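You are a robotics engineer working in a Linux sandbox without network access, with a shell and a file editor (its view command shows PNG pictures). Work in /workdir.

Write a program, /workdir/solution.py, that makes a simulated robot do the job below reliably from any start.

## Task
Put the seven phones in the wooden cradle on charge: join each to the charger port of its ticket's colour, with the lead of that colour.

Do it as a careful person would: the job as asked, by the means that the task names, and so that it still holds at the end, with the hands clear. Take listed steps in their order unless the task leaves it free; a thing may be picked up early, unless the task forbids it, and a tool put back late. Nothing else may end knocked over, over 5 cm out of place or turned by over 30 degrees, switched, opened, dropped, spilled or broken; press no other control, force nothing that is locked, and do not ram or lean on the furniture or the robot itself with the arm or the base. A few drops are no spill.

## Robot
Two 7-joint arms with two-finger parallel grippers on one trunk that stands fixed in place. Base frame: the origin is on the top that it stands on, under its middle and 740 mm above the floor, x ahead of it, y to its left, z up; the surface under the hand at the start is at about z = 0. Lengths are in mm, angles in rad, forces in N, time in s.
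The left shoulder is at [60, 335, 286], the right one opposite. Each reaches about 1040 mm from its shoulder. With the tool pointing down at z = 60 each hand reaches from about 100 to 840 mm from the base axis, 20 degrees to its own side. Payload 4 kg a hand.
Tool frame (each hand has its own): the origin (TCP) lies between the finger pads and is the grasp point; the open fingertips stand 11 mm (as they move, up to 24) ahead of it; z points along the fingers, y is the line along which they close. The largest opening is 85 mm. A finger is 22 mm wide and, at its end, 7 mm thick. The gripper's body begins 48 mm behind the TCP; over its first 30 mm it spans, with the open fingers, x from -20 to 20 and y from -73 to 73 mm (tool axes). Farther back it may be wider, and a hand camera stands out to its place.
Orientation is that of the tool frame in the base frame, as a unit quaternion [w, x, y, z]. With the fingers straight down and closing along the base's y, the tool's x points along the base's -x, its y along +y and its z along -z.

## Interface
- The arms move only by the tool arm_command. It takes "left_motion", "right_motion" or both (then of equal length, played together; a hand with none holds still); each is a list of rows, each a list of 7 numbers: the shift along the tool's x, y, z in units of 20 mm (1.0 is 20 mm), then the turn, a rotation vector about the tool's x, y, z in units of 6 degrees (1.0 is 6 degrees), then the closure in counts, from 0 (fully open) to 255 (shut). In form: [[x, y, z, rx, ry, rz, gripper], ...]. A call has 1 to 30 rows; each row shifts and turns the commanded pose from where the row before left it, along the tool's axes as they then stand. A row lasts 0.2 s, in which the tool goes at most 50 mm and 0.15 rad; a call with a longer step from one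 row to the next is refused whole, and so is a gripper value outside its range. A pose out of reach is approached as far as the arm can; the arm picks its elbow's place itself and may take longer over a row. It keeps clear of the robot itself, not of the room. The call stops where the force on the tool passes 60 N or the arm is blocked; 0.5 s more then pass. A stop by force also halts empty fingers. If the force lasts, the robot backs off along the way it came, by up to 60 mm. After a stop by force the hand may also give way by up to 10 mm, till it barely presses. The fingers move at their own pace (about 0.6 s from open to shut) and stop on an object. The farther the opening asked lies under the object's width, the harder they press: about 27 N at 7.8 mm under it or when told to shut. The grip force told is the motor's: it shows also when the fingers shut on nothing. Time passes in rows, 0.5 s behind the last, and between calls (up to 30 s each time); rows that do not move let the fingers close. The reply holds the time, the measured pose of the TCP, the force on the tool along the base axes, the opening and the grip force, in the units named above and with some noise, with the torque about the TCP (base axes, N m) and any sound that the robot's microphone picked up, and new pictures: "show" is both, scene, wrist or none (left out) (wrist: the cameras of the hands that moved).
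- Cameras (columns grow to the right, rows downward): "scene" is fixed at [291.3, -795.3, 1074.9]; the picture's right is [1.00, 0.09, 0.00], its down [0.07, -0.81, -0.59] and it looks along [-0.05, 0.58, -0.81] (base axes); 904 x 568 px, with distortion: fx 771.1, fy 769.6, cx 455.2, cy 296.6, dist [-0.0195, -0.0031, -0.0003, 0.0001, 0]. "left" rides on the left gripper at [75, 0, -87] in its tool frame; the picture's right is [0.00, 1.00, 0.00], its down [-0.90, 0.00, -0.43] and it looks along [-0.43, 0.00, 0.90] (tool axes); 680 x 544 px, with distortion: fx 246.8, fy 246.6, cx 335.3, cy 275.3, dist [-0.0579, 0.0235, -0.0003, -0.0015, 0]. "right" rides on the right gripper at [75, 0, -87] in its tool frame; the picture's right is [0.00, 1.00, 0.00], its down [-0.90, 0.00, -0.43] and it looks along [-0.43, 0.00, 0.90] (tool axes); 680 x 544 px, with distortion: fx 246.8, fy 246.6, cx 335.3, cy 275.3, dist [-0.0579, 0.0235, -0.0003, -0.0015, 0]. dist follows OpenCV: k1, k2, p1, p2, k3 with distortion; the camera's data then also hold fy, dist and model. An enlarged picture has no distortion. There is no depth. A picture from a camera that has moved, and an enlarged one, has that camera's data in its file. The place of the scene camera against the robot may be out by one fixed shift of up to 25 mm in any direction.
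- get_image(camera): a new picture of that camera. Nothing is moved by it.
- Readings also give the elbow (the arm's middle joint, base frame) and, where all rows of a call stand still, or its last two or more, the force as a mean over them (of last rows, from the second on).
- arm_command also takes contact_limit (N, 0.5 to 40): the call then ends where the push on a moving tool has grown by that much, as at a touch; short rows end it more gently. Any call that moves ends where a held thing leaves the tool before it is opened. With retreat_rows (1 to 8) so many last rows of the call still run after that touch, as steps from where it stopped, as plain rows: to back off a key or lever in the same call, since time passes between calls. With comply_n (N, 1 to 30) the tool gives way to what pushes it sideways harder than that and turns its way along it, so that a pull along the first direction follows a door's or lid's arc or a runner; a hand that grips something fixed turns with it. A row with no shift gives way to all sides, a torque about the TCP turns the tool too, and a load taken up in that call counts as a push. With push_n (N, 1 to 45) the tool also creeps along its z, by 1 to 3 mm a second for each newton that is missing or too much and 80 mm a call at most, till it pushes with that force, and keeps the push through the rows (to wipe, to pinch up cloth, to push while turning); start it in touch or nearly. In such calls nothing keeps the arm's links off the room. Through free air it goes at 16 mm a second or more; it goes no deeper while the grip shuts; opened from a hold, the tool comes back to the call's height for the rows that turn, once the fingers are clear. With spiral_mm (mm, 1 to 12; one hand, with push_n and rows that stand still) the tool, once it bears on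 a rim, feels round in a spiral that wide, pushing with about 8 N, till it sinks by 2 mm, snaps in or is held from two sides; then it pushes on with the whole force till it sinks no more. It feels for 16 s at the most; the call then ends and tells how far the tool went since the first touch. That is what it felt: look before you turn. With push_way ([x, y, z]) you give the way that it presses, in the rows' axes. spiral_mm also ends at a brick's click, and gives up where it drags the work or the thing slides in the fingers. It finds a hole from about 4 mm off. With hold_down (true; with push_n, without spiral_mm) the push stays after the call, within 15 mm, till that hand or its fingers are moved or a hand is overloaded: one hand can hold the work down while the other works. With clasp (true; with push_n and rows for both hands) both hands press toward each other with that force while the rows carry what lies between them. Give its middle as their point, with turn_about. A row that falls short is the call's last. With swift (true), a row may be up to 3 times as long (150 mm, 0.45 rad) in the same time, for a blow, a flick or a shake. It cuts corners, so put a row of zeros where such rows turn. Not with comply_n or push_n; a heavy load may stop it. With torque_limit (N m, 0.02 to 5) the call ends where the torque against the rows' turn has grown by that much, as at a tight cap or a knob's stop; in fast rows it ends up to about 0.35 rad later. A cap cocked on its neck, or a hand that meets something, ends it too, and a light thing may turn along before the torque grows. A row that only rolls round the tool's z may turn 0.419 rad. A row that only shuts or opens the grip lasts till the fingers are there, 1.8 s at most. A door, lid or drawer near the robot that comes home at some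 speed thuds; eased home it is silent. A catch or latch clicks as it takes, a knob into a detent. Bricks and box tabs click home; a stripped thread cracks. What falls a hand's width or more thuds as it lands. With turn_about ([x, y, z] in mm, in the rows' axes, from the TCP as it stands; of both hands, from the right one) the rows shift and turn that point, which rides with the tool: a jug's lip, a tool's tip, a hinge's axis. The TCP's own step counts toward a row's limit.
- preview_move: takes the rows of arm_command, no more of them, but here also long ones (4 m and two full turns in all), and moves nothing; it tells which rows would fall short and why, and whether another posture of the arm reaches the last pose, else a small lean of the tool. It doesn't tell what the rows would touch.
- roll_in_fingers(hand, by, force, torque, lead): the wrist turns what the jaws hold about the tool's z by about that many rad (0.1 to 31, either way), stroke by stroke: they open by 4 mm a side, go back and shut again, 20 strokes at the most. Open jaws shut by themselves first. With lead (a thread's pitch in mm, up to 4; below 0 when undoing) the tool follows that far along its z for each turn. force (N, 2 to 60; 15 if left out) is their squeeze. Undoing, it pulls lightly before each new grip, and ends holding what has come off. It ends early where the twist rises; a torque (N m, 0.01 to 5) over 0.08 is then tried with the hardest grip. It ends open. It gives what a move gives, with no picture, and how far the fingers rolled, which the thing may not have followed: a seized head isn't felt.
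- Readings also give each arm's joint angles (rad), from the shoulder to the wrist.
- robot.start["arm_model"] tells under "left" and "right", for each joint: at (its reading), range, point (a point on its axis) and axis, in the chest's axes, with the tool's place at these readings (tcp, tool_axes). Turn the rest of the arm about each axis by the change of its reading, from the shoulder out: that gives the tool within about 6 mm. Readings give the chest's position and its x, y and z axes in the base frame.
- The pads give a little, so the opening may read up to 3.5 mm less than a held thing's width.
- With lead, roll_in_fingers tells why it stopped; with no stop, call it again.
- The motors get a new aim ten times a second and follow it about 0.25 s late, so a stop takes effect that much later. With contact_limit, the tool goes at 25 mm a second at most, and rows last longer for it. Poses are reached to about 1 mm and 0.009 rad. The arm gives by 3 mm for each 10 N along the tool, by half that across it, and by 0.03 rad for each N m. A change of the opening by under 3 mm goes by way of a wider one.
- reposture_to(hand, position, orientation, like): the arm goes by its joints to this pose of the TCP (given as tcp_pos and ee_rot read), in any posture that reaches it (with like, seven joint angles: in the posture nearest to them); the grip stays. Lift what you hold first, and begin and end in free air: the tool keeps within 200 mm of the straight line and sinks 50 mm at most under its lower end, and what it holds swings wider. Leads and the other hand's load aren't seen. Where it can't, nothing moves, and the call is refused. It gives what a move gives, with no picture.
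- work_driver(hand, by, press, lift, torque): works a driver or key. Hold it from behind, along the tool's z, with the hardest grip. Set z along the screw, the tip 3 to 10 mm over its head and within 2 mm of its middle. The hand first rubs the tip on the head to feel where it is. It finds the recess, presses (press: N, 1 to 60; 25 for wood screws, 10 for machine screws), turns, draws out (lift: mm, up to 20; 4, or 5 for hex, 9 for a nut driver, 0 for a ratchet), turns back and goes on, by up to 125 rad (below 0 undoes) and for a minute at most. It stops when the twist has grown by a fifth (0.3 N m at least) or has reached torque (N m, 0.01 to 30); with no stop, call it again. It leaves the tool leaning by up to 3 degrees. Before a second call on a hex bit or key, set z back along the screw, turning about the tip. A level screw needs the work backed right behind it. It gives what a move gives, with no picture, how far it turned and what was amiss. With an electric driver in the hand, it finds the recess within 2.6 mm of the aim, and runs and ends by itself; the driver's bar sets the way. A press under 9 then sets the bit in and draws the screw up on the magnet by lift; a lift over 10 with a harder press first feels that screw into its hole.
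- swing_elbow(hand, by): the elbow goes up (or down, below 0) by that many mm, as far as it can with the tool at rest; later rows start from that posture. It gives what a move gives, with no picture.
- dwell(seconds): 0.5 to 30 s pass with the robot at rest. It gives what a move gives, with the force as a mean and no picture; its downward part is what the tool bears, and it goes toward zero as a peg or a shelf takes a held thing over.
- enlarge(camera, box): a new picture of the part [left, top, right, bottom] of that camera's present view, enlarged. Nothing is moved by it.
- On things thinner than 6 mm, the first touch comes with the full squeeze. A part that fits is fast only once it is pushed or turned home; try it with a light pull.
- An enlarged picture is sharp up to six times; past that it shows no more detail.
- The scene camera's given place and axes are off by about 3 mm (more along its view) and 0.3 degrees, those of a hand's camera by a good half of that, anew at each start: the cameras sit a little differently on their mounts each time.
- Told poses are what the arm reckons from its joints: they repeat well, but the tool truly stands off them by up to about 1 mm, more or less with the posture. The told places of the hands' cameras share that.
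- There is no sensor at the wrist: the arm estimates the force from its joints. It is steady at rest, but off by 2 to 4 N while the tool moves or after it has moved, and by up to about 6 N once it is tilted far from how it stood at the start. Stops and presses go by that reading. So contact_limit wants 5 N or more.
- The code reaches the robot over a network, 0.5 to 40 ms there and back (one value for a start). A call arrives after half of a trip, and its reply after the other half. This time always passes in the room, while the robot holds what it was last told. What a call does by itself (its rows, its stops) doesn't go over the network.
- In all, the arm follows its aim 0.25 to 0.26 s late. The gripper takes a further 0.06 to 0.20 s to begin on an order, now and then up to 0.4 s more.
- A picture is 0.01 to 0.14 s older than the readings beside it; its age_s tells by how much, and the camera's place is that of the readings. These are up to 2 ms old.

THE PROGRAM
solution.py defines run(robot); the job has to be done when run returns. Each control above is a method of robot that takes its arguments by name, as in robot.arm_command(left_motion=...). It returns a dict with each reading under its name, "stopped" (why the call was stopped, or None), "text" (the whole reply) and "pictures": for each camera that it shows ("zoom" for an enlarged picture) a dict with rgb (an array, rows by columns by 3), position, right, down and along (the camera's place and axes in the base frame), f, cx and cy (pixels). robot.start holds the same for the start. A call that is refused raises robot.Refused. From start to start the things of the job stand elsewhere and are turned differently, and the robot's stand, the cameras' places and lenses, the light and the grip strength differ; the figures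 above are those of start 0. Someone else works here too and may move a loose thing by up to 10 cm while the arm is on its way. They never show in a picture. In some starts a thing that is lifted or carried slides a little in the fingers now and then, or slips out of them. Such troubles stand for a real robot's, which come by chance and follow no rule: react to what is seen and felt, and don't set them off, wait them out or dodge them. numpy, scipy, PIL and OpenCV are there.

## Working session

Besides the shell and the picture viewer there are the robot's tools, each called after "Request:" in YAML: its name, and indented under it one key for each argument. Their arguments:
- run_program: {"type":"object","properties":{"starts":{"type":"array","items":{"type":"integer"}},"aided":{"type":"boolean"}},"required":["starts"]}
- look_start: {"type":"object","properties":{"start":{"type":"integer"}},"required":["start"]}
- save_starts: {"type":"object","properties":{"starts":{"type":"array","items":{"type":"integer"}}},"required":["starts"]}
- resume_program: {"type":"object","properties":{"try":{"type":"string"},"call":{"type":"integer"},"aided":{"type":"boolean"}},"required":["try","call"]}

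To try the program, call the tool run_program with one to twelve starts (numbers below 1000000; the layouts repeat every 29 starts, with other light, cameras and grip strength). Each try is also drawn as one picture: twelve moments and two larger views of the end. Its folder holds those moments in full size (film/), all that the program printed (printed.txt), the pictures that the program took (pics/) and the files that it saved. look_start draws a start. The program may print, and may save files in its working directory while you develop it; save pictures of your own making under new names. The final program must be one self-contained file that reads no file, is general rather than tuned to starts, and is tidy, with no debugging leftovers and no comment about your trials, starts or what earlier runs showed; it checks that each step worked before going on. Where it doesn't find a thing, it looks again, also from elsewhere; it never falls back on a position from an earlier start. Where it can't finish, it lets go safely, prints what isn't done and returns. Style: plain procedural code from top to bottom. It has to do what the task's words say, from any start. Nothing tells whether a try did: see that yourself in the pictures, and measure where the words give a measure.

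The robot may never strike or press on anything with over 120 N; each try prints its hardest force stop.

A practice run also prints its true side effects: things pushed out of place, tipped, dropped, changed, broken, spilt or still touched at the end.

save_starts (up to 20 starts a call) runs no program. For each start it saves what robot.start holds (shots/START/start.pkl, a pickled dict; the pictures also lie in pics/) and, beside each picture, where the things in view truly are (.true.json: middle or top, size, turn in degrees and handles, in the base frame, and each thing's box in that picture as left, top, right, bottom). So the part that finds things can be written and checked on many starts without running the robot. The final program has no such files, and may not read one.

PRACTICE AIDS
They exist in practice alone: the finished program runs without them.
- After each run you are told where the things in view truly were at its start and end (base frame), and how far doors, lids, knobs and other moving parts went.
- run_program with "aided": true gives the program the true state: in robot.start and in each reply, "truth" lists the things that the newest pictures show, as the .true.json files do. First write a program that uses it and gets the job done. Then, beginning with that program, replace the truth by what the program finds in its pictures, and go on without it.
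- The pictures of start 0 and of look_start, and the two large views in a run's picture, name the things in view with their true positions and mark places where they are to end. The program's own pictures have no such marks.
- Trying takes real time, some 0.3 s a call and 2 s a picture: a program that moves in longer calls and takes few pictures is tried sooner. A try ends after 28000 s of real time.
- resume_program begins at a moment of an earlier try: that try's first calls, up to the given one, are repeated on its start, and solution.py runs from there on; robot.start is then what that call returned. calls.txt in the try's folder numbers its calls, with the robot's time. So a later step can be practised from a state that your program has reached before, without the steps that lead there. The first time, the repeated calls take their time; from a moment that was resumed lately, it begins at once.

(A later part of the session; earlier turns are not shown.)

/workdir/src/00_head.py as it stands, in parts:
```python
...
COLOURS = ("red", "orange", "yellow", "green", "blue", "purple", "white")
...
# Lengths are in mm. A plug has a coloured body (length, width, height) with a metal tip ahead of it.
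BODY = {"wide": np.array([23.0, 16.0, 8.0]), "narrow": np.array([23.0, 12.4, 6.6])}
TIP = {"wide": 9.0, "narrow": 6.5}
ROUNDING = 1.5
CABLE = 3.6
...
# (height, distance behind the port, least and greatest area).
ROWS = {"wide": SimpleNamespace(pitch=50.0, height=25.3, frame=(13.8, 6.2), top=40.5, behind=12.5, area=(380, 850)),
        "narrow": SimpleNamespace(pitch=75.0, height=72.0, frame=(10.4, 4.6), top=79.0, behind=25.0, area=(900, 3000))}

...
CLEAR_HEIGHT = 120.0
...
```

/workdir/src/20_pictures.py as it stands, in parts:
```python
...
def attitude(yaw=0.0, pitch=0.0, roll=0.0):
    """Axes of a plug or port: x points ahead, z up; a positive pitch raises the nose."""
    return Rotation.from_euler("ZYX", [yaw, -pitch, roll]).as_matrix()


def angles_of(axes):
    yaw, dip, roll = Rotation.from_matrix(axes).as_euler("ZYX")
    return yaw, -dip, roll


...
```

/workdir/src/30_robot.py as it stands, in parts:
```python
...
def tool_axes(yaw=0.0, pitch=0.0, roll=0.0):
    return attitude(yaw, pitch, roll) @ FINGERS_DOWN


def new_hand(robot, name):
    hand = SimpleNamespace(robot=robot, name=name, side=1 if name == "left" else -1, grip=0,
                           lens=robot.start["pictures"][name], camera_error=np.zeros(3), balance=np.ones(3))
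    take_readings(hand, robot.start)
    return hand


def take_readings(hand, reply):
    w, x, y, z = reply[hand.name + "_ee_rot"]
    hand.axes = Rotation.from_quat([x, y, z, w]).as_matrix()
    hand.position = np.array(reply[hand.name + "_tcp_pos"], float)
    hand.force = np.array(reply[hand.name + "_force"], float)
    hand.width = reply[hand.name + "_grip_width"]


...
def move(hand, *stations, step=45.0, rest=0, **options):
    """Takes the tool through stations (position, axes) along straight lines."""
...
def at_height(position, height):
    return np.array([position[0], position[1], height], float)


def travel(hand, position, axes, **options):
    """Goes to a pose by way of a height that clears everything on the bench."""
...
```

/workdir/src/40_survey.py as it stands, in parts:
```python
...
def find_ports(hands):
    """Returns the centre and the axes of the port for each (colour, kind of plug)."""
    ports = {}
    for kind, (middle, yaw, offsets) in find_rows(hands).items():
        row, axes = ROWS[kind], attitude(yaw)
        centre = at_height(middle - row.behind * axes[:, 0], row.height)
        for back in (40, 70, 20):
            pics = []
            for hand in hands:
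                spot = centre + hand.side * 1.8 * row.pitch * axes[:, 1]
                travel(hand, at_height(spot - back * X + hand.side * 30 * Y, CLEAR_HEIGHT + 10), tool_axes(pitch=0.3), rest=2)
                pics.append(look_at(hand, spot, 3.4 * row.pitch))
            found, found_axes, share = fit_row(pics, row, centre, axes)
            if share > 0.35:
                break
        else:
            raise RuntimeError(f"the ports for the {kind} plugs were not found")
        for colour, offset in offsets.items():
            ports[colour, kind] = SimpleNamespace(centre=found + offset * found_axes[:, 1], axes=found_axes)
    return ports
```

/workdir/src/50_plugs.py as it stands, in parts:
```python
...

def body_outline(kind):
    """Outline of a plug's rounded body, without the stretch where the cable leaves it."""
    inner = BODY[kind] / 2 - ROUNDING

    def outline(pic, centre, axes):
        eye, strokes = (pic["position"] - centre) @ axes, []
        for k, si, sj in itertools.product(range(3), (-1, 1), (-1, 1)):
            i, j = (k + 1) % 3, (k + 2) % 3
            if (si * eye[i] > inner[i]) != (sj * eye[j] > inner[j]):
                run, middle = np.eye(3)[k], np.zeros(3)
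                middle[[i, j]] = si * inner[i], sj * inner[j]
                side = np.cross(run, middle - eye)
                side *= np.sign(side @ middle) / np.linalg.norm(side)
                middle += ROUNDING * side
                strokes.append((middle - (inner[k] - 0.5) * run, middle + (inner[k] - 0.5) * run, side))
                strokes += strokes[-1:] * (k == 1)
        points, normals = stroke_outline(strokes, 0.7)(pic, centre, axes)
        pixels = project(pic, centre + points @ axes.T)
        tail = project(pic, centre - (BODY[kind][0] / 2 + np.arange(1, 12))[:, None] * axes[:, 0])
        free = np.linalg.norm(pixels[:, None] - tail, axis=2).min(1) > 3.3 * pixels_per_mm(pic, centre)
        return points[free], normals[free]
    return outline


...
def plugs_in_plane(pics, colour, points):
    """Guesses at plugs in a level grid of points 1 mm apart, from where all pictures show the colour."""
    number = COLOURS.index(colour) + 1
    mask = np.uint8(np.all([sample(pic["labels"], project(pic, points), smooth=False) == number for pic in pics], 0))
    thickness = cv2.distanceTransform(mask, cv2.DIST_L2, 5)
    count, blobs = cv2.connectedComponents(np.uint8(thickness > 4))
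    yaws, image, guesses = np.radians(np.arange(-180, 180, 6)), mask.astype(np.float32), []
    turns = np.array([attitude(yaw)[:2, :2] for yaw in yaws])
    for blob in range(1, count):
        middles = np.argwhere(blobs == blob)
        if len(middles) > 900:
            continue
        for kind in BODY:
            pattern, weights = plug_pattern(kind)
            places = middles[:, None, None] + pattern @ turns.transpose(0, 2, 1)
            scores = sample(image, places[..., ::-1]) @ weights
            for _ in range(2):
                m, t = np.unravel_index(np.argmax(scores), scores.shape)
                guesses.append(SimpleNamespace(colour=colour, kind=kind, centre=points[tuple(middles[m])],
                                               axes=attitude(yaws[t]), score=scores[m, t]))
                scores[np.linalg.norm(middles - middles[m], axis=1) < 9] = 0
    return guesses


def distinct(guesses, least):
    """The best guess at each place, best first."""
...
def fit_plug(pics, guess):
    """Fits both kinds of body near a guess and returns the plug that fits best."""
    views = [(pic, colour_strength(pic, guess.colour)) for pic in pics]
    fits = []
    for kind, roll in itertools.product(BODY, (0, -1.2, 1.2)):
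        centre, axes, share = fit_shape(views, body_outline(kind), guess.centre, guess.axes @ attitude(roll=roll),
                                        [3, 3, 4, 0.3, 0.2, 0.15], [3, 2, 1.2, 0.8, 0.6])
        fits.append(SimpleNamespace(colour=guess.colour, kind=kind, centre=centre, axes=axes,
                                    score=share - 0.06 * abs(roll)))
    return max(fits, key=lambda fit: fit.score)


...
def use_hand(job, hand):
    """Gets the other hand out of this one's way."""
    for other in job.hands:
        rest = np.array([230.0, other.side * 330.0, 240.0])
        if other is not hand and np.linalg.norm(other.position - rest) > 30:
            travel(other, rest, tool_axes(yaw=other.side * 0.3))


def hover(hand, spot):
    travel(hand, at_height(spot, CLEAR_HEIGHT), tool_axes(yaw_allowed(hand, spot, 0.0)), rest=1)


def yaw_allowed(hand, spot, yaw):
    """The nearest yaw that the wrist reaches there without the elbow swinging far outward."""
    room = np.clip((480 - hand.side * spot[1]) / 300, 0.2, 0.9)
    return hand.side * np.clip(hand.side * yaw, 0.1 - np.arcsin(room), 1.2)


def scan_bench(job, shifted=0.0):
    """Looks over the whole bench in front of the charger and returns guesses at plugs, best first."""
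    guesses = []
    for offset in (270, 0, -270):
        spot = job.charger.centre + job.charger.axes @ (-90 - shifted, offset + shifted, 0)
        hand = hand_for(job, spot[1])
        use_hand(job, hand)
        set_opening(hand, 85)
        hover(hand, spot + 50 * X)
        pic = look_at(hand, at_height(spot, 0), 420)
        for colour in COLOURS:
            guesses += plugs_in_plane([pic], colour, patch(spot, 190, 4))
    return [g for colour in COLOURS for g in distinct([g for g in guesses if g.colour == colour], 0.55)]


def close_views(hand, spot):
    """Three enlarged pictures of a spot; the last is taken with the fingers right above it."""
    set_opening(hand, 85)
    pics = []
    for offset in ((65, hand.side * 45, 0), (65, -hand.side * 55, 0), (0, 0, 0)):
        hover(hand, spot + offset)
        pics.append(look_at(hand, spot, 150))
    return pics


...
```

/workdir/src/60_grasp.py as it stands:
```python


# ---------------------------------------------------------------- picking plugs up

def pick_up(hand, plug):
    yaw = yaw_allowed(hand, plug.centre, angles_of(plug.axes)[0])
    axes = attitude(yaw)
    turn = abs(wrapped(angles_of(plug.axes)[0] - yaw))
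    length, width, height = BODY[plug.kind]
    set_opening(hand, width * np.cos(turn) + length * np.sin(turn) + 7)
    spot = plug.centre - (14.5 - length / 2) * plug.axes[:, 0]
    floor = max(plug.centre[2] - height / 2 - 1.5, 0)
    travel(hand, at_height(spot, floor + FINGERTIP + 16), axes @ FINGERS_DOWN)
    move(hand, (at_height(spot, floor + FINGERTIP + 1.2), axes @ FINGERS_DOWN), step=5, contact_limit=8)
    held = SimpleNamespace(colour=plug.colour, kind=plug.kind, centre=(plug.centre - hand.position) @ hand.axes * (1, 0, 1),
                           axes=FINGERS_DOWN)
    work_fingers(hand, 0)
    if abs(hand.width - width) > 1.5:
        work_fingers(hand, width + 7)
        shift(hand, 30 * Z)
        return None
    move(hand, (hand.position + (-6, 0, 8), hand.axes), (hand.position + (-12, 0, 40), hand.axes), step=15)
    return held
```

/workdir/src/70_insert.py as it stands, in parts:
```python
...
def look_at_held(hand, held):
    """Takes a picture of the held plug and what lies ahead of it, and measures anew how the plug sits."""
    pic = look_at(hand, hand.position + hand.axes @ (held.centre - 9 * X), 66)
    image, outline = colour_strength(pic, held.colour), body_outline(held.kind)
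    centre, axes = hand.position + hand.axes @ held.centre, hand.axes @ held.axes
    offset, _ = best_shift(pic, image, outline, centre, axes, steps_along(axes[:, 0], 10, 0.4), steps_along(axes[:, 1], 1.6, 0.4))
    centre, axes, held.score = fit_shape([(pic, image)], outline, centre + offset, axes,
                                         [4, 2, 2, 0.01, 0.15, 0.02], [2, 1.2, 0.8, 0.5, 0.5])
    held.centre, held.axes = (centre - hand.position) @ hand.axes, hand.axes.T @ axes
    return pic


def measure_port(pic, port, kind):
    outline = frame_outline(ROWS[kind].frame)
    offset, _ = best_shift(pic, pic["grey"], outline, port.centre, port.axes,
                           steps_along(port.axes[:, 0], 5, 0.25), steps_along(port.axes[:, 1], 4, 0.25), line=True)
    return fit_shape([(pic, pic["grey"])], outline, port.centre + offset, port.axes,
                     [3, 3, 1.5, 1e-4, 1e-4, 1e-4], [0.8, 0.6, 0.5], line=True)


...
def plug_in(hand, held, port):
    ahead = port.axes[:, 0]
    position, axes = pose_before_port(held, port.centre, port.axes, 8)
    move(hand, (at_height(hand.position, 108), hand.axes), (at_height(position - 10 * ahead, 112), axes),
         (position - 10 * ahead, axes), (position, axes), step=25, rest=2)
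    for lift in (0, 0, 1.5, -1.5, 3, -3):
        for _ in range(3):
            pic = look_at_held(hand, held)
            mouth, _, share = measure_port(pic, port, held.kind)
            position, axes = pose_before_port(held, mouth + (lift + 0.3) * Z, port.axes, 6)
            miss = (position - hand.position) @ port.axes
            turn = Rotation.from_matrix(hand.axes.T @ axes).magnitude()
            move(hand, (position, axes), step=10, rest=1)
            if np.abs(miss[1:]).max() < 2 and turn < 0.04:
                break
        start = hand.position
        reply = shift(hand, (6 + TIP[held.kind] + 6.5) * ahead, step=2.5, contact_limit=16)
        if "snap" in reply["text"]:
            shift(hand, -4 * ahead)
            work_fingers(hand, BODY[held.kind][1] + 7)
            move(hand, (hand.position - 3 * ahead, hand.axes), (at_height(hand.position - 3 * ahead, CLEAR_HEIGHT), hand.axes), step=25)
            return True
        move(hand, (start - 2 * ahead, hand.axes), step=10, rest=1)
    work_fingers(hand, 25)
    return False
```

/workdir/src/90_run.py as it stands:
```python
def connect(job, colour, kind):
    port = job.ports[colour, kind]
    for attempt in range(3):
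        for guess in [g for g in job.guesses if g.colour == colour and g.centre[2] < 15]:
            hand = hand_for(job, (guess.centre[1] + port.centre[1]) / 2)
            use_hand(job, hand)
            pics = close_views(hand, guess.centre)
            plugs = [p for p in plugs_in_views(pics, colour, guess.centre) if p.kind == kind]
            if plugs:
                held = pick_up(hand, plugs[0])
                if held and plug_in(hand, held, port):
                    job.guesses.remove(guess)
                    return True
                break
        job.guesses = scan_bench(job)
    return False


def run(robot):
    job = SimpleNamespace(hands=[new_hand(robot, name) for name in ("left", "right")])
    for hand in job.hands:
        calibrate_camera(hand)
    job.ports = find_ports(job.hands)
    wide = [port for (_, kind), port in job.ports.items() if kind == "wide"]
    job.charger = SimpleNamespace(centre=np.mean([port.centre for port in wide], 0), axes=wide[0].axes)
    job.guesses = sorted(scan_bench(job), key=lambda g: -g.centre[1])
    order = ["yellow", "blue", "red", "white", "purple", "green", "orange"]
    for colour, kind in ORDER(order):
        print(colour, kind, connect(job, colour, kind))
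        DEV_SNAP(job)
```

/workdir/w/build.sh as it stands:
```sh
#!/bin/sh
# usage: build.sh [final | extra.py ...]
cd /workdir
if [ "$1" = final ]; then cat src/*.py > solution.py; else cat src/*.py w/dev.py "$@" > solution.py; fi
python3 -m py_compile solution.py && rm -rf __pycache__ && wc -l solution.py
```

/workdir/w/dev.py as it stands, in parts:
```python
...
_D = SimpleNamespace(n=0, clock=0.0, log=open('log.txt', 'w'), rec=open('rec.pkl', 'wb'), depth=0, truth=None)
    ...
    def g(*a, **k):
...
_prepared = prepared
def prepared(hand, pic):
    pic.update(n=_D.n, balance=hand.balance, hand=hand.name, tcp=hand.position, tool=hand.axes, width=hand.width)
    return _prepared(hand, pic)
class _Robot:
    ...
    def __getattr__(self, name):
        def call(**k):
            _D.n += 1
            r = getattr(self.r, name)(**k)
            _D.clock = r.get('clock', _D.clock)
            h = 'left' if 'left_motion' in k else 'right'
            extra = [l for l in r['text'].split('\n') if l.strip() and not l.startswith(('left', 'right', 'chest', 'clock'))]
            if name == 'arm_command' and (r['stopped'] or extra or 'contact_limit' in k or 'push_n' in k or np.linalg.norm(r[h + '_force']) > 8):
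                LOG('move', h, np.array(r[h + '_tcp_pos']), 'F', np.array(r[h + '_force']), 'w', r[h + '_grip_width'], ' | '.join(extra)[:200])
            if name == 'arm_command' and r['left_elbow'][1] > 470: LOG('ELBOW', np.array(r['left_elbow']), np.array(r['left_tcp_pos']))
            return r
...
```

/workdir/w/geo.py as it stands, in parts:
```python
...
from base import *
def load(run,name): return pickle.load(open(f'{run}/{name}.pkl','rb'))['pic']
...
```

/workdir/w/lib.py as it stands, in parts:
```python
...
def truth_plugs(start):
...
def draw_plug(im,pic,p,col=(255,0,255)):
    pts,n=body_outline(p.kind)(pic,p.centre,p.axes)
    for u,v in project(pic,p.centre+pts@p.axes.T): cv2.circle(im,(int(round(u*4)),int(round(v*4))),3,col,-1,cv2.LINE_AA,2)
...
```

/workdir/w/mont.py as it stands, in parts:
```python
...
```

```bash
cd /workdir; sed -i 's/\[23.0, 12.4, 6.6\]/[23.0, 12.5, 6.0]/; s/ROUNDING = 1.5/ROUNDING = 1.6/; s/height=25.3/height=26.0/; s/height=72.0/height=72.3/' src/00_head.py; cat > w/arm.py <<'E'
from lib import *
from scipy.optimize import least_squares
S0=pickle.load(open('/workdir/shots/3/start.pkl','rb')); AM=S0['arm_model']
def joints(side):
    m=AM[side]; return m['joints'] if 'joints' in m else m
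def fk(side,q):
    m=AM[side]; J=joints(side); R=np.eye(3); t=np.zeros(3); pts=[]
    for j,a in zip(J,q):
        p=np.array(j['point'],float); r=Rotation.from_rotvec(np.array(j['axis'],float)*(a-j['at'])).as_matrix()
        pts.append(R@p+t); t=t+R@(p-r@p); R=R@r
    ta=m['tool_axes']; ta=np.array([ta[k] for k in 'xyz']).T if isinstance(ta,dict) else np.array(ta).T
    c=np.array([0,0,285.8])
    return R@np.array(m['tcp'],float)+t+c, R@ta, np.array(pts)+c
def ik(side,p,R,ey,q0=None):
    q0=np.array([j['at'] for j in joints(side)]) if q0 is None else q0
    def res(q):
        a,b,pts=fk(side,q); return np.r_[a-p,300*Rotation.from_matrix(b.T@R).as_rotvec(),pts[3][1]-ey,0.01*(q-q0)]
    r=least_squares(res,q0); return r.x,np.abs(r.fun[:7]).max(),fk(side,r.x)[2][3]
if __name__=='__main__':
    print(str(AM['left'])[:1500])
    for p,yaw in [((360,300,120),0),((228,330,240),0.3),((411,326,120),0),((344,281,25),0.1),((300,400,25),0),((300,400,25),0.5),((300,200,240),0),((380,180,50),0),((380,50,50),0),((455,305,95),0)]:
        print(p,yaw,[(ey,round(ik('left',np.array(p,float),tool_axes(yaw),ey)[0][6],2)) for ey in (250,335,400,450,500,550)])
E
PYTHONPATH=$PYTHONPATH:w python3 w/arm.py
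```

```text
{'at': [-0.75119, 0.64438, -1.40237, 1.47131, 0.63565, 1.5509, 2.51659], 'range': [[-3.05433, 3.05433], [-2.19911, 2.19911], [-3.05433, 3.05433], [0.03491, 2.53073], [-3.05433, 3.05433], [-2.04204, 2.04204], [-3.05433, 3.05433]], 'point': [[60.0, 330.0, -128.3], [56.3, 333.9, 0.0], [144.3, 424.8, 168.2], [233.8, 506.9, 340.2], [399.8, 380.7, 339.6], [485.5, 318.5, 337.4], [485.5, 318.7, 170.0]], 'axis': [[0.0, 0.0, -1.0], [-0.6825, 0.7309, 0.0], [0.439, 0.41, 0.7995], [0.4617, 0.6604, -0.5922], [0.8106, -0.5853, -0.0208], [0.5854, 0.8107, 0.0018], [0.0003, 0.002, -1.0]], 'slides': [False, False, False, False, False, False, False], 'tcp': [485.5, 319.0, 27.9], 'tool_axes': [[-1.0, 0.0004, -0.0003], [0.0004, 1.0, 0.002], [0.0003, 0.002, -1.0]]}Traceback (most recent call last):
  File "/workdir/w/arm.py", line 22, in <module>
    print(p,yaw,[(ey,round(ik('left',np.array(p,float),tool_axes(yaw),ey)[0][6],2)) for ey in (250,335,400,450,500,550)])
                           ~~^^^^^^^^^^^^^^^^^^^^^^^^^^^^^^^^^^^^^^^^^^^^
  File "/workdir/w/arm.py", line 15, in ik
    q0=np.array([j['at'] for j in joints(side)]) if q0 is None else q0
                 ~^^^^^^
TypeError: string indices must be integers, not 'str'
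```

```bash
cd /workdir; python3 - <<'E'
s=open('w/arm.py').read()
s=s.replace("return m['joints'] if 'joints' in m else m","return [dict(at=a,point=p,axis=x) for a,p,x in zip(m['at'],m['point'],m['axis'])]").replace("    print(str(AM['left'])[:1500])\n","    for sd in ('left','right'): print(S0[sd+'_tcp_pos'],fk(sd,S0[sd+'_joint angles'])[0],S0[sd+'_joint angles'],S0[sd+'_elbow'])\n")
open('w/arm.py','w').write(s)
E
PYTHONPATH=$PYTHONPATH:w python3 w/arm.py; grep ELBOW runs/011_start13/log.txt | cut -c1-90 | awk 'NR%2==1' | head -24
```

```text
[485.6, 319.0, 313.8] [485.22 318.98 313.64] [-0.75, 0.644, -1.401, 1.471, 0.635, 1.552, 2.517] [233.9, 506.9, 626.0]
[432.7, -155.4, 321.7] [ 432.91 -155.47  321.83] [-0.108, 0.335, -0.759, 1.503, 0.232, 1.395, 2.477] [192.9, -352.0, 685.3]
(360, 300, 120) 0 [(250, np.float64(3.44)), (335, np.float64(2.98)), (400, np.float64(2.63)), (450, np.float64(2.39)), (500, np.float64(2.18)), (550, np.float64(1.99))]
(228, 330, 240) 0.3 [(250, np.float64(3.15)), (335, np.float64(2.85)), (400, np.float64(2.61)), (450, np.float64(2.43)), (500, np.float64(2.24)), (550, np.float64(2.04))]
(411, 326, 120) 0 [(250, np.float64(3.55)), (335, np.float64(3.13)), (400, np.float64(2.8)), (450, np.float64(2.57)), (500, np.float64(2.37)), (550, np.float64(2.19))]
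(344, 281, 25) 0.1 [(250, np.float64(3.53)), (335, np.float64(2.35)), (400, np.float64(1.84)), (450, np.float64(1.65)), (500, np.float64(1.54)), (550, np.float64(1.45))]
(300, 400, 25) 0 [(250, np.float64(4.83)), (335, np.float64(4.53)), (400, np.float64(3.33)), (450, np.float64(2.4)), (500, np.float64(2.14)), (550, np.float64(2.02))]
(300, 400, 25) 0.5 [(250, np.float64(4.33)), (335, np.float64(4.03)), (400, np.float64(2.83)), (450, np.float64(1.9)), (500, np.float64(1.64)), (550, np.float64(1.52))]
(300, 200, 240) 0 [(250, np.float64(2.98)), (335, np.float64(2.65)), (400, np.float64(2.36)), (450, np.float64(2.11)), (500, np.float64(1.78)), (550, np.float64(1.57))]
(380, 180, 50) 0 [(250, np.float64(2.64)), (335, np.float64(2.02)), (400, np.float64(1.72)), (450, np.float64(1.55)), (500, np.float64(1.4)), (550, np.float64(1.46))]
(380, 50, 50) 0 [(250, np.float64(1.84)), (335, np.float64(1.4)), (400, np.float64(1.32)), (450, np.float64(1.36)), (500, np.float64(1.4)), (550, np.float64(1.44))]
(455, 305, 95) 0 [(250, np.float64(3.45)), (335, np.float64(3.02)), (400, np.float64(2.69)), (450, np.float64(2.47)), (500, np.float64(2.28)), (550, np.float64(2.11))]
```

```bash
cd /workdir; python3 - <<'E'
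import sys; sys.path.insert(0,'w')
from lib import *
for i in range(0,33):
    s=pickle.load(open(f'shots/{i}/start.pkl','rb')); T=truth_plugs(i)
    y=T.get(('yellow','wide'),{})
    print(i,np.array(s['left_tcp_pos']).round(),np.array(s['left_joint angles']),s['left_elbow'][1],'|',np.array(s['right_tcp_pos']).round(),np.array(s['right_joint angles'])[[0,2,4,6]],s['right_elbow'][1],y.get('centre'),y.get('yaw',0)+90)
E
grep -v 'look_at_held\|measure' runs/011_start13/log.txt | cut -c1-200 | sed -n 5,30p
```

```text
0 [430. 161. 271.] [ 0.01  0.32 -0.56  1.64  0.18  1.23  2.54] 335.0 | [ 436. -144.  316.] [-0.04 -0.69  0.22  2.47] -341.1 [315.0, 231.0, 4.0] -32.0
1 [479. 318. 262.] [-0.72  0.57 -1.19  1.62  0.54  1.33  2.59] 482.9 | [372. -58. 305.] [ 0.56 -0.21  0.06  2.37] -276.1 [328.0, 339.0, 4.0] 16.0
2 [474. 411. 261.] [ 0.57  0.47  1.15  1.66 -0.45  1.3  -2.48] 231.1 | [369. -72. 350.] [ 0.49 -0.27  0.06  2.39] -291.2 [397.0, 332.0, 4.0] -25.0
3 [486. 319. 314.] [-0.75  0.64 -1.4   1.47  0.64  1.55  2.52] 506.9 | [ 433. -155.  322.] [-0.11 -0.76  0.23  2.48] -352.0 [348.0, 281.0, 4.0] 6.0
4 [409. 211. 314.] [-0.11  0.19 -0.53  1.66  0.1   1.32  2.71] 344.9 | [ 413. -202.  288.] [-0.44 -1.06  0.31  2.46] -397.0 [342.0, 273.0, 4.0] 10.0
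5 [537.  85. 271.] [ 0.17  0.64 -0.59  1.18  0.34  1.42  2.43] 293.9 | [ 378. -261.  350.] [2.11 1.3  0.5  2.3 ] -500.1 [241.0, 175.0, 4.0] 32.0
6 [479. 332. 262.] [ 0.84  0.57  1.36  1.67 -0.57  1.37 -2.54] 163.2 | [452. -86. 254.] [ 0.3  -0.39  0.17  2.44] -284.2 [292.0, 288.0, 4.0] 24.0
7 [442. 127. 305.] [ 0.13  0.35 -0.51  1.49  0.17  1.35  2.49] 317.9 | [ 483. -249.  281.] [-0.54 -1.2   0.55  2.44] -453.0 [331.0, 187.0, 4.0] 36.0
8 [438. 140. 293.] [-0.03  0.37 -0.7   1.54  0.25  1.32  2.44] 342.0 | [ 428. -167.  357.] [-0.17 -0.81  0.22  2.51] -356.9 [368.0, 279.0, 4.0] 13.0
9 [442. 127. 321.] [ 0.12  0.34 -0.53  1.44  0.17  1.4   2.49] 319.9 | [ 459. -292.  321.] [-0.76 -1.46  0.6   2.44] -498.9 [239.0, 226.0, 4.0] 20.0
10 [386. 250. 352.] [-0.81  0.62 -1.79  1.63  0.6   1.65  2.17] 512.0 | [ 442. -124.  292.] [ 0.07 -0.61  0.22  2.44] -325.9 [303.0, 296.0, 4.0] 1.0
11 [415. 199. 333.] [-0.2   0.23 -0.69  1.57  0.14  1.4   2.64] 354.0 | [453. -82. 324.] [ 0.33 -0.36  0.14  2.46] -283.8 [358.0, 303.0, 4.0] 4.0
12 [464. 283. 332.] [-0.6   0.4  -1.05  1.49  0.35  1.45  2.68] 427.1 | [ 434. -152.  359.] [-0.03 -0.66  0.19  2.52] -340.1 [371.0, 325.0, 4.0] 2.0
13 [410. 426. 279.] [ 0.64  0.26  1.14  1.8  -0.25  1.24 -2.57] 270.1 | [376.  -9. 313.] [ 0.77 -0.03  0.01  2.34] -234.8 [330.0, 359.0, 4.0] -37.0
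14 [479. 480. 334.] [ 0.17  0.37  0.77  1.4  -0.25  1.47 -2.56] 311.1 | [375. -29. 300.] [ 0.69 -0.1   0.03  2.35] -250.9 [362.0, 409.0, 4.0] 31.0
15 [422. 180. 298.] [-0.13  0.28 -0.67  1.62  0.18  1.3   2.56] 351.0 | [ 482. -252.  268.] [-0.55 -1.21  0.57  2.42] -459.1 [280.0, 225.0, 4.0] -7.0
16 [413. 425. 317.] [ 0.67  0.22  1.16  1.7  -0.21  1.35 -2.62] 276.1 | [376.  -2. 351.] [0.8  0.   0.   2.34] -232.0 [320.0, 381.0, 4.0] 15.0
17 [436. 146. 308.] [ 0.14  0.3  -0.42  1.52  0.13  1.34  2.56] 317.8 | [ 479. -256.  328.] [-0.6  -1.37  0.59  2.41] -472.0 [361.0, 195.0, 4.0] 26.0
18 [406. 215. 353.] [ 0.02  0.14 -0.35  1.56  0.05  1.44  2.77] 335.0 | [ 447. -108.  283.] [ 0.15 -0.54  0.21  2.43] -312.1 [333.0, 319.0, 4.0] 9.0
19 [441. 131. 312.] [ 0.07  0.35 -0.59  1.48  0.2   1.37  2.48] 327.1 | [ 437. -144.  270.] [ 0.01 -0.63  0.23  2.47] -335.1 [264.0, 265.0, 4.0] 2.0
20 [453.  82. 358.] [ 0.35  0.39 -0.34  1.23  0.13  1.54  2.47] 282.1 | [ 436. -324.  252.] [ 1.01  1.51 -0.56 -2.5 ] -147.0 [312.0, 183.0, 4.0] -15.0
21 [495. 405. 294.] [ 0.59  0.53  1.24  1.52 -0.5   1.45 -2.48] 217.0 | [376. -27. 265.] [ 0.71 -0.08  0.03  2.35] -242.0 [298.0, 336.0, 4.0] -26.0
22 [458.  42. 361.] [ 0.35  0.48 -0.5   1.11  0.22  1.6   2.35] 270.0 | [ 454. -299.  332.] [-0.79 -1.48  0.58  2.47] -499.1 [230.0, 172.0, 4.0] 13.0
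23 [417. 194. 284.] [-0.02  0.24 -0.48  1.69  0.12  1.24  2.65] 338.0 | [ 443. -121.  269.] [ 0.07 -0.62  0.24  2.42] -324.0 [329.0, 289.0, 4.0] 2.0
24 [445. 312. 336.] [-0.83  0.46 -1.33  1.54  0.45  1.5   2.63] 470.8 | [ 434. -151.  316.] [-0.07 -0.71  0.22  2.49] -346.1 [415.0, 314.0, 4.0] -22.0
25 [455. 297. 323.] [-0.75  0.47 -1.27  1.54  0.46  1.46  2.6 ] 463.9 | [370. -70. 332.] [ 0.01 -0.98  0.3   2.14] -337.2 [279.0, 308.0, 4.0] 32.0
26 [481. 252. 289.] [-0.3   0.39 -0.69  1.53  0.25  1.31  2.73] 381.9 | [ 435. -150.  252.] [-0.02 -0.64  0.24  2.46] -338.9 [463.0, 317.0, 4.0] -33.0
27 [468. 276. 273.] [-0.21  0.32 -0.46  1.63  0.14  1.23  2.87] 363.1 | [369. -72. 356.] [ 0.52 -0.23  0.05  2.4 ] -289.1 [295.0, 296.0, 4.0] -25.0
28 [492. 232. 281.] [-0.5   0.65 -1.26  1.5   0.62  1.45  2.36] 457.0 | [ 444. -119.  299.] [ 0.07 -0.64  0.24  2.42] -326.0 [419.0, 291.0, 4.0] 8.0
29 [424. 177. 340.] [-0.09  0.26 -0.63  1.5   0.15  1.43  2.59] 345.9 | [ 433. -157.  287.] [-0.07 -0.69  0.23  2.48] -346.0 [315.0, 231.0, 4.0] -32.0
30 [437. 323. 346.] [-0.91  0.47 -1.42  1.53  0.46  1.53  2.63] 482.0 | [452. -83. 302.] [ 0.36 -0.3   0.12  2.48] -277.9 [328.0, 339.0, 4.0] 16.0
31 [488. 394. 305.] [ 0.39  0.35  0.77  1.52 -0.25  1.37 -2.74] 279.9 | [374. -38. 359.] [ 0.76  0.02 -0.01  2.4 ] -255.1 [397.0, 332.0, 4.0] -25.0
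32 [443. 315. 336.] [-0.86  0.48 -1.39  1.54  0.47  1.51  2.61] 479.9 | [ 433. -156.  296.] [-0.11 -0.76  0.25  2.46] -353.1 [348.0, 281.0, 4.0] 6.0
#16 t20  find_ports  = {14}
#24 t30  scan_bench  = [30]
#24 t30  >connect yellow wide
#31 t38    plugs_in_views  = (<yellow wide [329.77 358.25   2.86] ypr[-36.5  -0.    1.7] score=0.48>, <yellow narrow [306.06 325.95   3.28] ypr[-37.   -0.8  -9.5] score=0.48>)
#33 t41      move left [327.5 360.3  25.7] F [-1.5 -1.4  1.4] w 29.60 
#35 t44    pick_up left <yellow wide [329.77 358.25   2.86] ypr[-36.5  -0.    1.7] score=0.48> = <yellow wide [-2.89 -0.   22.83] ypr[ 0. -0.  0.]>
#35 t44    >plug_in left <yellow wide [-2.89 -0.   22.83] ypr[ 0. -0.  0.]> <[348.64 229.67  26.26] ypr[0.4 0.  0. ]>
#41 t52      move left [324.4 230.6  52.8] F [-2.7 -0.5  0.3] w 16.00 stopped in row 9 (left hand): the force on the tool changed by as much as was asked; the commanded pose now lies on the row's line
#45 t57      move left [324.3 231.   51.2] F [-4.7  0.5 -0.3] w 16.00 stopped in row 9 (left hand): the force on the tool changed by as much as was asked; the commanded pose now lies on the row's line
#49 t62      move left [324.2 229.9  53.4] F [-1.7 -0.3 -1.6] w 16.00 stopped in row 9 (left hand): the force on the tool changed by as much as was asked; the commanded pose now lies on the row's line
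#55 t67      move left [328.6 229.9  48.8] F [-11.8   1.6  -3.2] w 16.00 
#63 t75      move left [322.8 231.2  55.8] F [-2.3  0.5 -0.7] w 16.00 stopped in row 9 (left hand): the force on the tool changed by as much as was asked; the commanded pose now lies on the row's line
#69 t80      move left [327.9 230.9  48.7] F [-9.4  1.1  3. ] w 16.00 
#71 t83    plug_in  = False
#78 t92    scan_bench  = [29]
#85 t99    plugs_in_views  = (<yellow narrow [302.71 291.26   4.  ] ypr[48.4 -5.2  4.1] score=0.37>, <yellow wide [326.58 232.58   3.29] ypr[-1.7 -7.8 -1. ] score=0.49>)
#87 t102      move left [324.6 233.   26.5] F [0.3 0.7 3.9] w 23.20 
#89 t105    pick_up left <yellow wide [326.58 232.58   3.29] ypr[-1.7 -7.8 -1. ] score=0.49> = <yellow wide [-1.85 -0.   23.22] ypr[ 0. -0.  0.]>
#89 t105    >plug_in left <yellow wide [-1.85 -0.   23.22] ypr[ 0. -0.  0.]> <[348.64 229.67  26.26] ypr[0.4 0.  0. ]>
#97 t114      move left [328.7 229.8  48.4] F [-12.3  -0.4   2.2] w 16.00 
#105 t120      move left [328.5 229.6  48.4] F [-1.9  1.7 -3.9] w 16.00 stopped in row 9 (left hand): the force on the tool changed by as much as was asked; the commanded pose now lies on the row's li
#113 t127      move left [328.8 229.3  49.2] F [-2.1 -0.6 -6.3] w 16.00 stopped in row 9 (left hand): the force on the tool changed by as much as was asked; the commanded pose now lies on the row's li
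#121 t135      move left [324.2 227.3  52.2] F [-5.4  1.3 -0.9] w 16.00 stopped in row 9 (left hand): the force on the tool changed by as much as was asked; the commanded pose now lies on the row's li
#129 t142      move left [324.1 226.9  52.2] F [-4.3 -0.4  0.6] w 16.00 stopped in row 9 (left hand): the force on the tool changed by as much as was asked; the commanded pose now lies on the row's li
#137 t148      move left [324.  225.5  54.3] F [-3.6  0.1 -0.7] w 16.00 stopped in row 9 (left hand): the force on the tool changed by as much as was asked; the commanded pose now lies on the row's li
#139 t151    plug_in  = False
```

```bash
cd /workdir; cat > w/x2.py <<'E'
def _run(robot):
    L, R = [new_hand(robot, n) for n in ("left", "right")]
    def rep(tag, r, h='left'):
        print(tag, np.array(r[h+'_tcp_pos']).round(), 'e', np.array(r[h+'_elbow']).round(), 'j', np.array(r[h+'_joint angles']).round(2), r['stopped'] or '')
    rep('start', robot.start)
    for h in (L, R):
        r = robot.reposture_to(hand=h.name, position=[430, h.side*160, 280], orientation=[0, 0, 1, 0], like=[0, 0.32, -0.56, 1.64, 0.18, 1.23, 2.54])
        take_readings(h, r); rep('rep', r, h.name)
    for p, yaw in [((330,100,120),0), ((330,200,120),0), ((330,280,120),0), ((330,360,120),0), ((330,280,120),0), ((330,100,120),0), 'swing', ((330,360,120),0.7), ((330,400,120),0.8), ((330,400,60),0.8), ((330,400,60),0.0), ((330,400,60),-0.5), ((330,400,40),-0.5), ((330,200,110),0), 'swing', ((450,300,110),0), ((330,100,120),0), ((230,330,240),0.6), ((250,250,200),0.5), 'swing', ((330,-50,120),0), ((330,-50,120),-0.8), ((330,100,60),-0.8), ((330,100,60),1.3)][:] if False else [x if x != 'swing' else (None, 0) for x in [((330,100,120),0), ((330,200,120),0), ((330,280,120),0), ((330,360,120),0), ((330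,280,120),0), ((330,100,120),0), 'swing', ((330,360,120),0.7), ((330,400,120),0.8), ((330,400,60),0.8), ((330,400,60),0.0), ((330,400,60),-0.5), ((330,200,110),0), 'swing', ((450,300,110),0), ((330,100,120),0), ((230,330,240),0.6), ((250,250,200),0.5), 'swing', ((330,100,120),0), ((330,100,60),-0.8), ((330,100,60),1.3)]]:
        if p is None:
            r = robot.swing_elbow(hand='left', by=150); take_readings(L, r); rep('swing', r)
        else: rep(yaw, move(L, (np.array(p, float), tool_axes(yaw))))
E
w/build.sh w/x2.py
```

```text
824 solution.py
```

Request:
run_program:
  starts: [14]

```text
start 14: the program ran to its end; ended at 54 s after 24 calls; force stops 0; side effects: none; picture: runs/012_start14/film.png
truly, at the start (base frame, mm): blue charging lead middle [250.0, 206.0, 2.0]; blue wide plug middle [344.0, 230.0, 4.0], turned -87.0 degrees; blue narrow plug middle [345.0, 190.0, 4.0], turned -87.0 degrees; yellow charging lead middle [281.0, 347.0, 3.0]; yellow wide plug middle [362.0, 409.0, 4.0], turned -59.0 degrees; yellow narrow plug middle [366.0, 373.0, 4.0], turned -57.0 degrees; red charging lead middle [259.0, 287.0, 3.0]; red wide plug middle [349.0, 298.0, 5.0], turned -99.0 degrees; red narrow plug middle [358.0, 271.0, 4.0], turned -91.0 degrees; white charging lead middle [189.0, 70.0, 2.0]; white wide plug middle [286.0, 77.0, 4.0], turned -98.0 degrees; white narrow plug middle [280.0, 37.0, 4.0], turned -98.0 degrees; green charging lead middle [182.0, 8.0, 2.0]; green wide plug middle [279.0, -4.0, 4.0], turned -109.0 degrees; green narrow plug middle [265.0, -42.0, 4.0], turned -109.0 degrees; purple charging lead middle [227.0, 149.0, 2.0]
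truly, at the end (base frame, mm): blue charging lead middle [250.0, 206.0, 2.0]; blue wide plug middle [344.0, 230.0, 4.0], turned -87.0 degrees; blue narrow plug middle [345.0, 190.0, 4.0], turned -87.0 degrees; yellow charging lead middle [281.0, 347.0, 3.0]; yellow wide plug middle [362.0, 409.0, 4.0], turned -59.0 degrees; yellow narrow plug middle [366.0, 373.0, 4.0], turned -57.0 degrees; red charging lead middle [259.0, 287.0, 3.0]; red wide plug middle [349.0, 298.0, 5.0], turned -99.0 degrees; red narrow plug middle [358.0, 271.0, 4.0], turned -91.0 degrees; white charging lead middle [189.0, 70.0, 2.0]; white wide plug middle [286.0, 77.0, 4.0], turned -98.0 degrees; white narrow plug middle [280.0, 37.0, 4.0], turned -98.0 degrees; green charging lead middle [182.0, 8.0, 2.0]; green wide plug middle [279.0, -4.0, 4.0], turned -109.0 degrees; green narrow plug middle [265.0, -42.0, 4.0], turned -109.0 degrees; purple charging lead middle [227.0, 149.0, 2.0]
start [479. 480. 334.] e [215. 311. 677.] j [ 0.17  0.37  0.77  1.4  -0.25  1.47 -2.56] 
rep [430. 160. 280.] e [190. 337. 686.] j [-0.01  0.32 -0.59  1.62  0.18  1.25  2.52] 
rep [ 430. -160.  280.] e [ 188. -336.  687.] j [ 0.    0.32 -0.57  1.63  0.18  1.25  2.54] 
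0 [330. 100. 120.] e [235. 283. 666.] j [ 0.3   0.45 -0.55  2.06  0.35  0.72  2.07] 
0 [331. 201. 120.] e [201. 338. 682.] j [-0.01  0.35 -0.56  2.24  0.31  0.62  2.37] 
0 [330. 280. 120.] e [177. 371. 688.] j [-0.29  0.31 -0.57  2.3   0.29  0.6   2.64] 
0 [330. 359. 120.] e [157. 402. 689.] j [-0.59  0.3  -0.56  2.31  0.27  0.59  2.96] 
0 [330. 280. 120.] e [178. 371. 688.] j [-0.29  0.31 -0.58  2.3   0.31  0.61  2.62] 
0 [331. 100. 119.] e [235. 283. 666.] j [ 0.3   0.45 -0.54  2.06  0.35  0.71  2.09] 
swing [331. 100. 120.] e [211. 259. 672.] j [ 0.47  0.41 -0.3   2.07  0.18  0.68  2.25] 
0.7 [330. 359. 121.] e [158. 355. 694.] j [-0.19  0.24 -0.1   2.33  0.04  0.57  2.5 ] 
0.8 [330. 399. 119.] e [162. 364. 693.] j [-0.28  0.26 -0.02  2.31  0.    0.57  2.6 ] 
0.8 [330. 401.  61.] e [229. 384. 667.] j [-0.28  0.44 -0.02  2.38  0.02  0.33  2.58] 
0.0 [330. 400.  60.] e [217. 447. 658.] j [-0.61  0.49 -0.46  2.36  0.58  0.4   2.79] 
-0.5 [330. 400.  60.] e [207. 510. 637.] j [-0.85  0.6  -0.81  2.36  0.91  0.54  2.94] 
0 [330. 201. 110.] e [234. 371. 667.] j [-0.19  0.45 -0.82  2.24  0.56  0.65  2.1 ] 
swing [330. 201. 110.] e [200. 317. 682.] j [ 0.13  0.35 -0.39  2.25  0.24  0.58  2.44] 
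0 [450. 299. 110.] e [256. 372. 656.] j [-0.18  0.5  -0.35  1.97  0.26  0.71  2.81] 
0 [329. 100. 121.] e [218. 268. 671.] j [ 0.41  0.42 -0.38  2.07  0.24  0.7   2.2 ] 
0.6 [229. 330. 240.] e [-49. 325. 692.] j [-0.1  -0.26 -0.06  2.3  -0.02  1.11  2.59] 
0.5 [250. 251. 200.] e [ 21. 337. 705.] j [ 0.04 -0.09 -0.32  2.33 -0.03  0.9   2.29] 
swing [250. 251. 200.] e [ 20. 337. 705.] j [ 0.04 -0.09 -0.32  2.33 -0.03  0.9   2.29] 
0 [329. 100. 120.] e [226. 275. 669.] j [ 0.35  0.43 -0.46  2.07  0.3   0.7   2.14] 
-0.8 [330. 100.  60.] e [290. 267. 632.] j [ 0.29  0.61 -0.56  2.12  0.6   0.57  2.65] 
1.3 [330. 100.  60.] e [225. 196. 649.] j [ 0.71  0.53  0.01  2.14 -0.    0.47  1.14]
```

```bash
cd /workdir; python3 - <<'E'
def sub(f,*pairs):
    s=open(f).read()
    for a,b in zip(pairs[::2],pairs[1::2]):
        assert a in s,(f,a)
        s=s.replace(a,b)
    open(f,'w').write(s)
open('w/ed.py','w').write('''def sub(f,*pairs):
    f='/workdir/'+f; s=open(f).read()
    for a,b in zip(pairs[::2],pairs[1::2]):
        assert a in s,(f,a)
        s=s.replace(a,b)
    open(f,'w').write(s)
def between(f,a,b,new):
    f='/workdir/'+f; s=open(f).read(); i=s.index(a); j=s.index(b,i+1) if b else len(s)
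    open(f,'w').write(s[:i]+new+s[j:])
''')
sub('src/50_plugs.py','def body_outline(kind):','def body_outline(size):','inner = BODY[kind] / 2 - ROUNDING','inner = size / 2 - ROUNDING',
 '(BODY[kind][0] / 2 + np.arange(1, 12))','(size[0] / 2 + np.arange(1, 12))','> 3.3 * pixels','> 3.1 * pixels','body_outline(kind), guess','body_outline(BODY[kind]), guess',
 '''    room = np.clip((480 - hand.side * spot[1]) / 300, 0.2, 0.9)
    return hand.side * np.clip(hand.side * yaw, 0.1 - np.arcsin(room), 1.2)''','''    return hand.side * np.clip(hand.side * yaw, -np.clip((470 - hand.side * spot[1]) / 250, 0.3, 1.0), 1.2)''',
 '''        rest = np.array([230.0, other.side * 330.0, 240.0])
        if other is not hand and np.linalg.norm(other.position - rest) > 30:
            travel(other, rest, tool_axes(yaw=other.side * 0.3))
''','''        rest = np.array([260.0, other.side * 350.0, 240.0])
        if other is not hand and np.linalg.norm(other.position - rest) > 30:
            travel(other, rest, tool_axes(yaw=other.side * 0.6))
    if hand.joints[2] < -0.75:
        take_home_posture(hand)
''',"tool_axes(yaw_allowed(hand, spot, 0.0)), rest=1","tool_axes(), rest=1",
 '((65, hand.side * 45, 0), (65, -hand.side * 55, 0), (0, 0, 0)):','((65, outward, 0), (65, outward - 100 * hand.side, 0), (0, 0, 0)):',
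 '''    pics = []
    for offset in ((65''','''    pics, outward = [], hand.side * np.clip(380 - hand.side * spot[1], 0, 50)
    for offset in ((65''',
 "for colour in COLOURS for g in distinct([g for g in guesses if g.colour == colour], 0.55)]","for colour in COLOURS for g in distinct([g for g in guesses if g.colour == colour], 0.55)\n            if (g.centre - job.charger.centre)[0] < 0 or abs((g.centre - job.charger.centre)[1]) > 200]")
sub('src/30_robot.py','''    hand.width = reply''','''    hand.joints = reply[hand.name + "_joint angles"]
    hand.width = reply''','''def prepared(''','''def take_home_posture(hand):
    """Brings the arm to a posture with the elbow up, from which the wrist turns freely over the bench."""
    if hand.position[2] < CLEAR_HEIGHT + 60:
        move(hand, (at_height(hand.position, CLEAR_HEIGHT + 100), hand.axes))
    take_readings(hand, hand.robot.reposture_to(hand=hand.name, position=[400, hand.side * 200, 260],
                                                orientation=[0, 0, 1, 0], like=[0, 0.3, -0.4, 1.7, 0.1, 1.2, 2.7]))


def prepared(''')
sub('src/70_insert.py','body_outline(held.kind)','body_outline(BODY[held.kind] - 0.45 * Y)','[4, 2, 2, 0.01, 0.15, 0.02]','[4, 2, 0.05, 1e-4, 0.1, 1e-4]','[3, 3, 1.5, 1e-4','[3, 3, 0.02, 1e-4','(lift + 0.3)','lift')
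sub('src/40_survey.py','centre=found + offset * found_axes[:, 1], axes=found_axes','centre=at_height(found + offset * found_axes[:, 1], row.height),\n                                                  axes=attitude(angles_of(found_axes)[0])')
sub('src/60_grasp.py','''    yaw = yaw_allowed''','''    if plug.centre[2] < BODY[plug.kind][2] / 2 + 2.2:
        plug.centre = at_height(plug.centre, BODY[plug.kind][2] / 2)
    yaw = yaw_allowed''','FINGERTIP + 1.2','FINGERTIP + 0.8')
sub('src/90_run.py','''    for hand in job.hands:
        calibrate''','''    for hand in job.hands:
        take_home_posture(hand)
    for hand in job.hands:
        calibrate''','job.guesses.remove(guess)','job.guesses = [g for g in job.guesses if g is not guess]','range(3)','range(2)',
 "for guess in [g for g in job.guesses if g.colour == colour and g.centre[2] < 15]:","for guess in sorted([g for g in job.guesses if g.colour == colour], key=lambda g: -g.score)[:2]:")
sub('w/lib.py','body_outline(p.kind)','body_outline(BODY[p.kind])')
sub('w/dev.py',"' | '.join(extra)[:200]","' | '.join(extra).replace('the force on the tool changed by as much as was asked','limit').split('; the commanded')[0][:200]")
E
cat > w/x1.py <<'E'
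def ORDER(order):
    if _D.variant: return [(c, k) for k in ("wide", "narrow") for c in order]
    return [(c, k) for c in order for k in ("wide", "narrow")]
_run1 = _run
def _run(robot):
    _D.variant = robot.start['left_tcp_pos'][0] < 440
    _run1(robot)
E
w/build.sh w/x1.py
```

```text
835 solution.py
```

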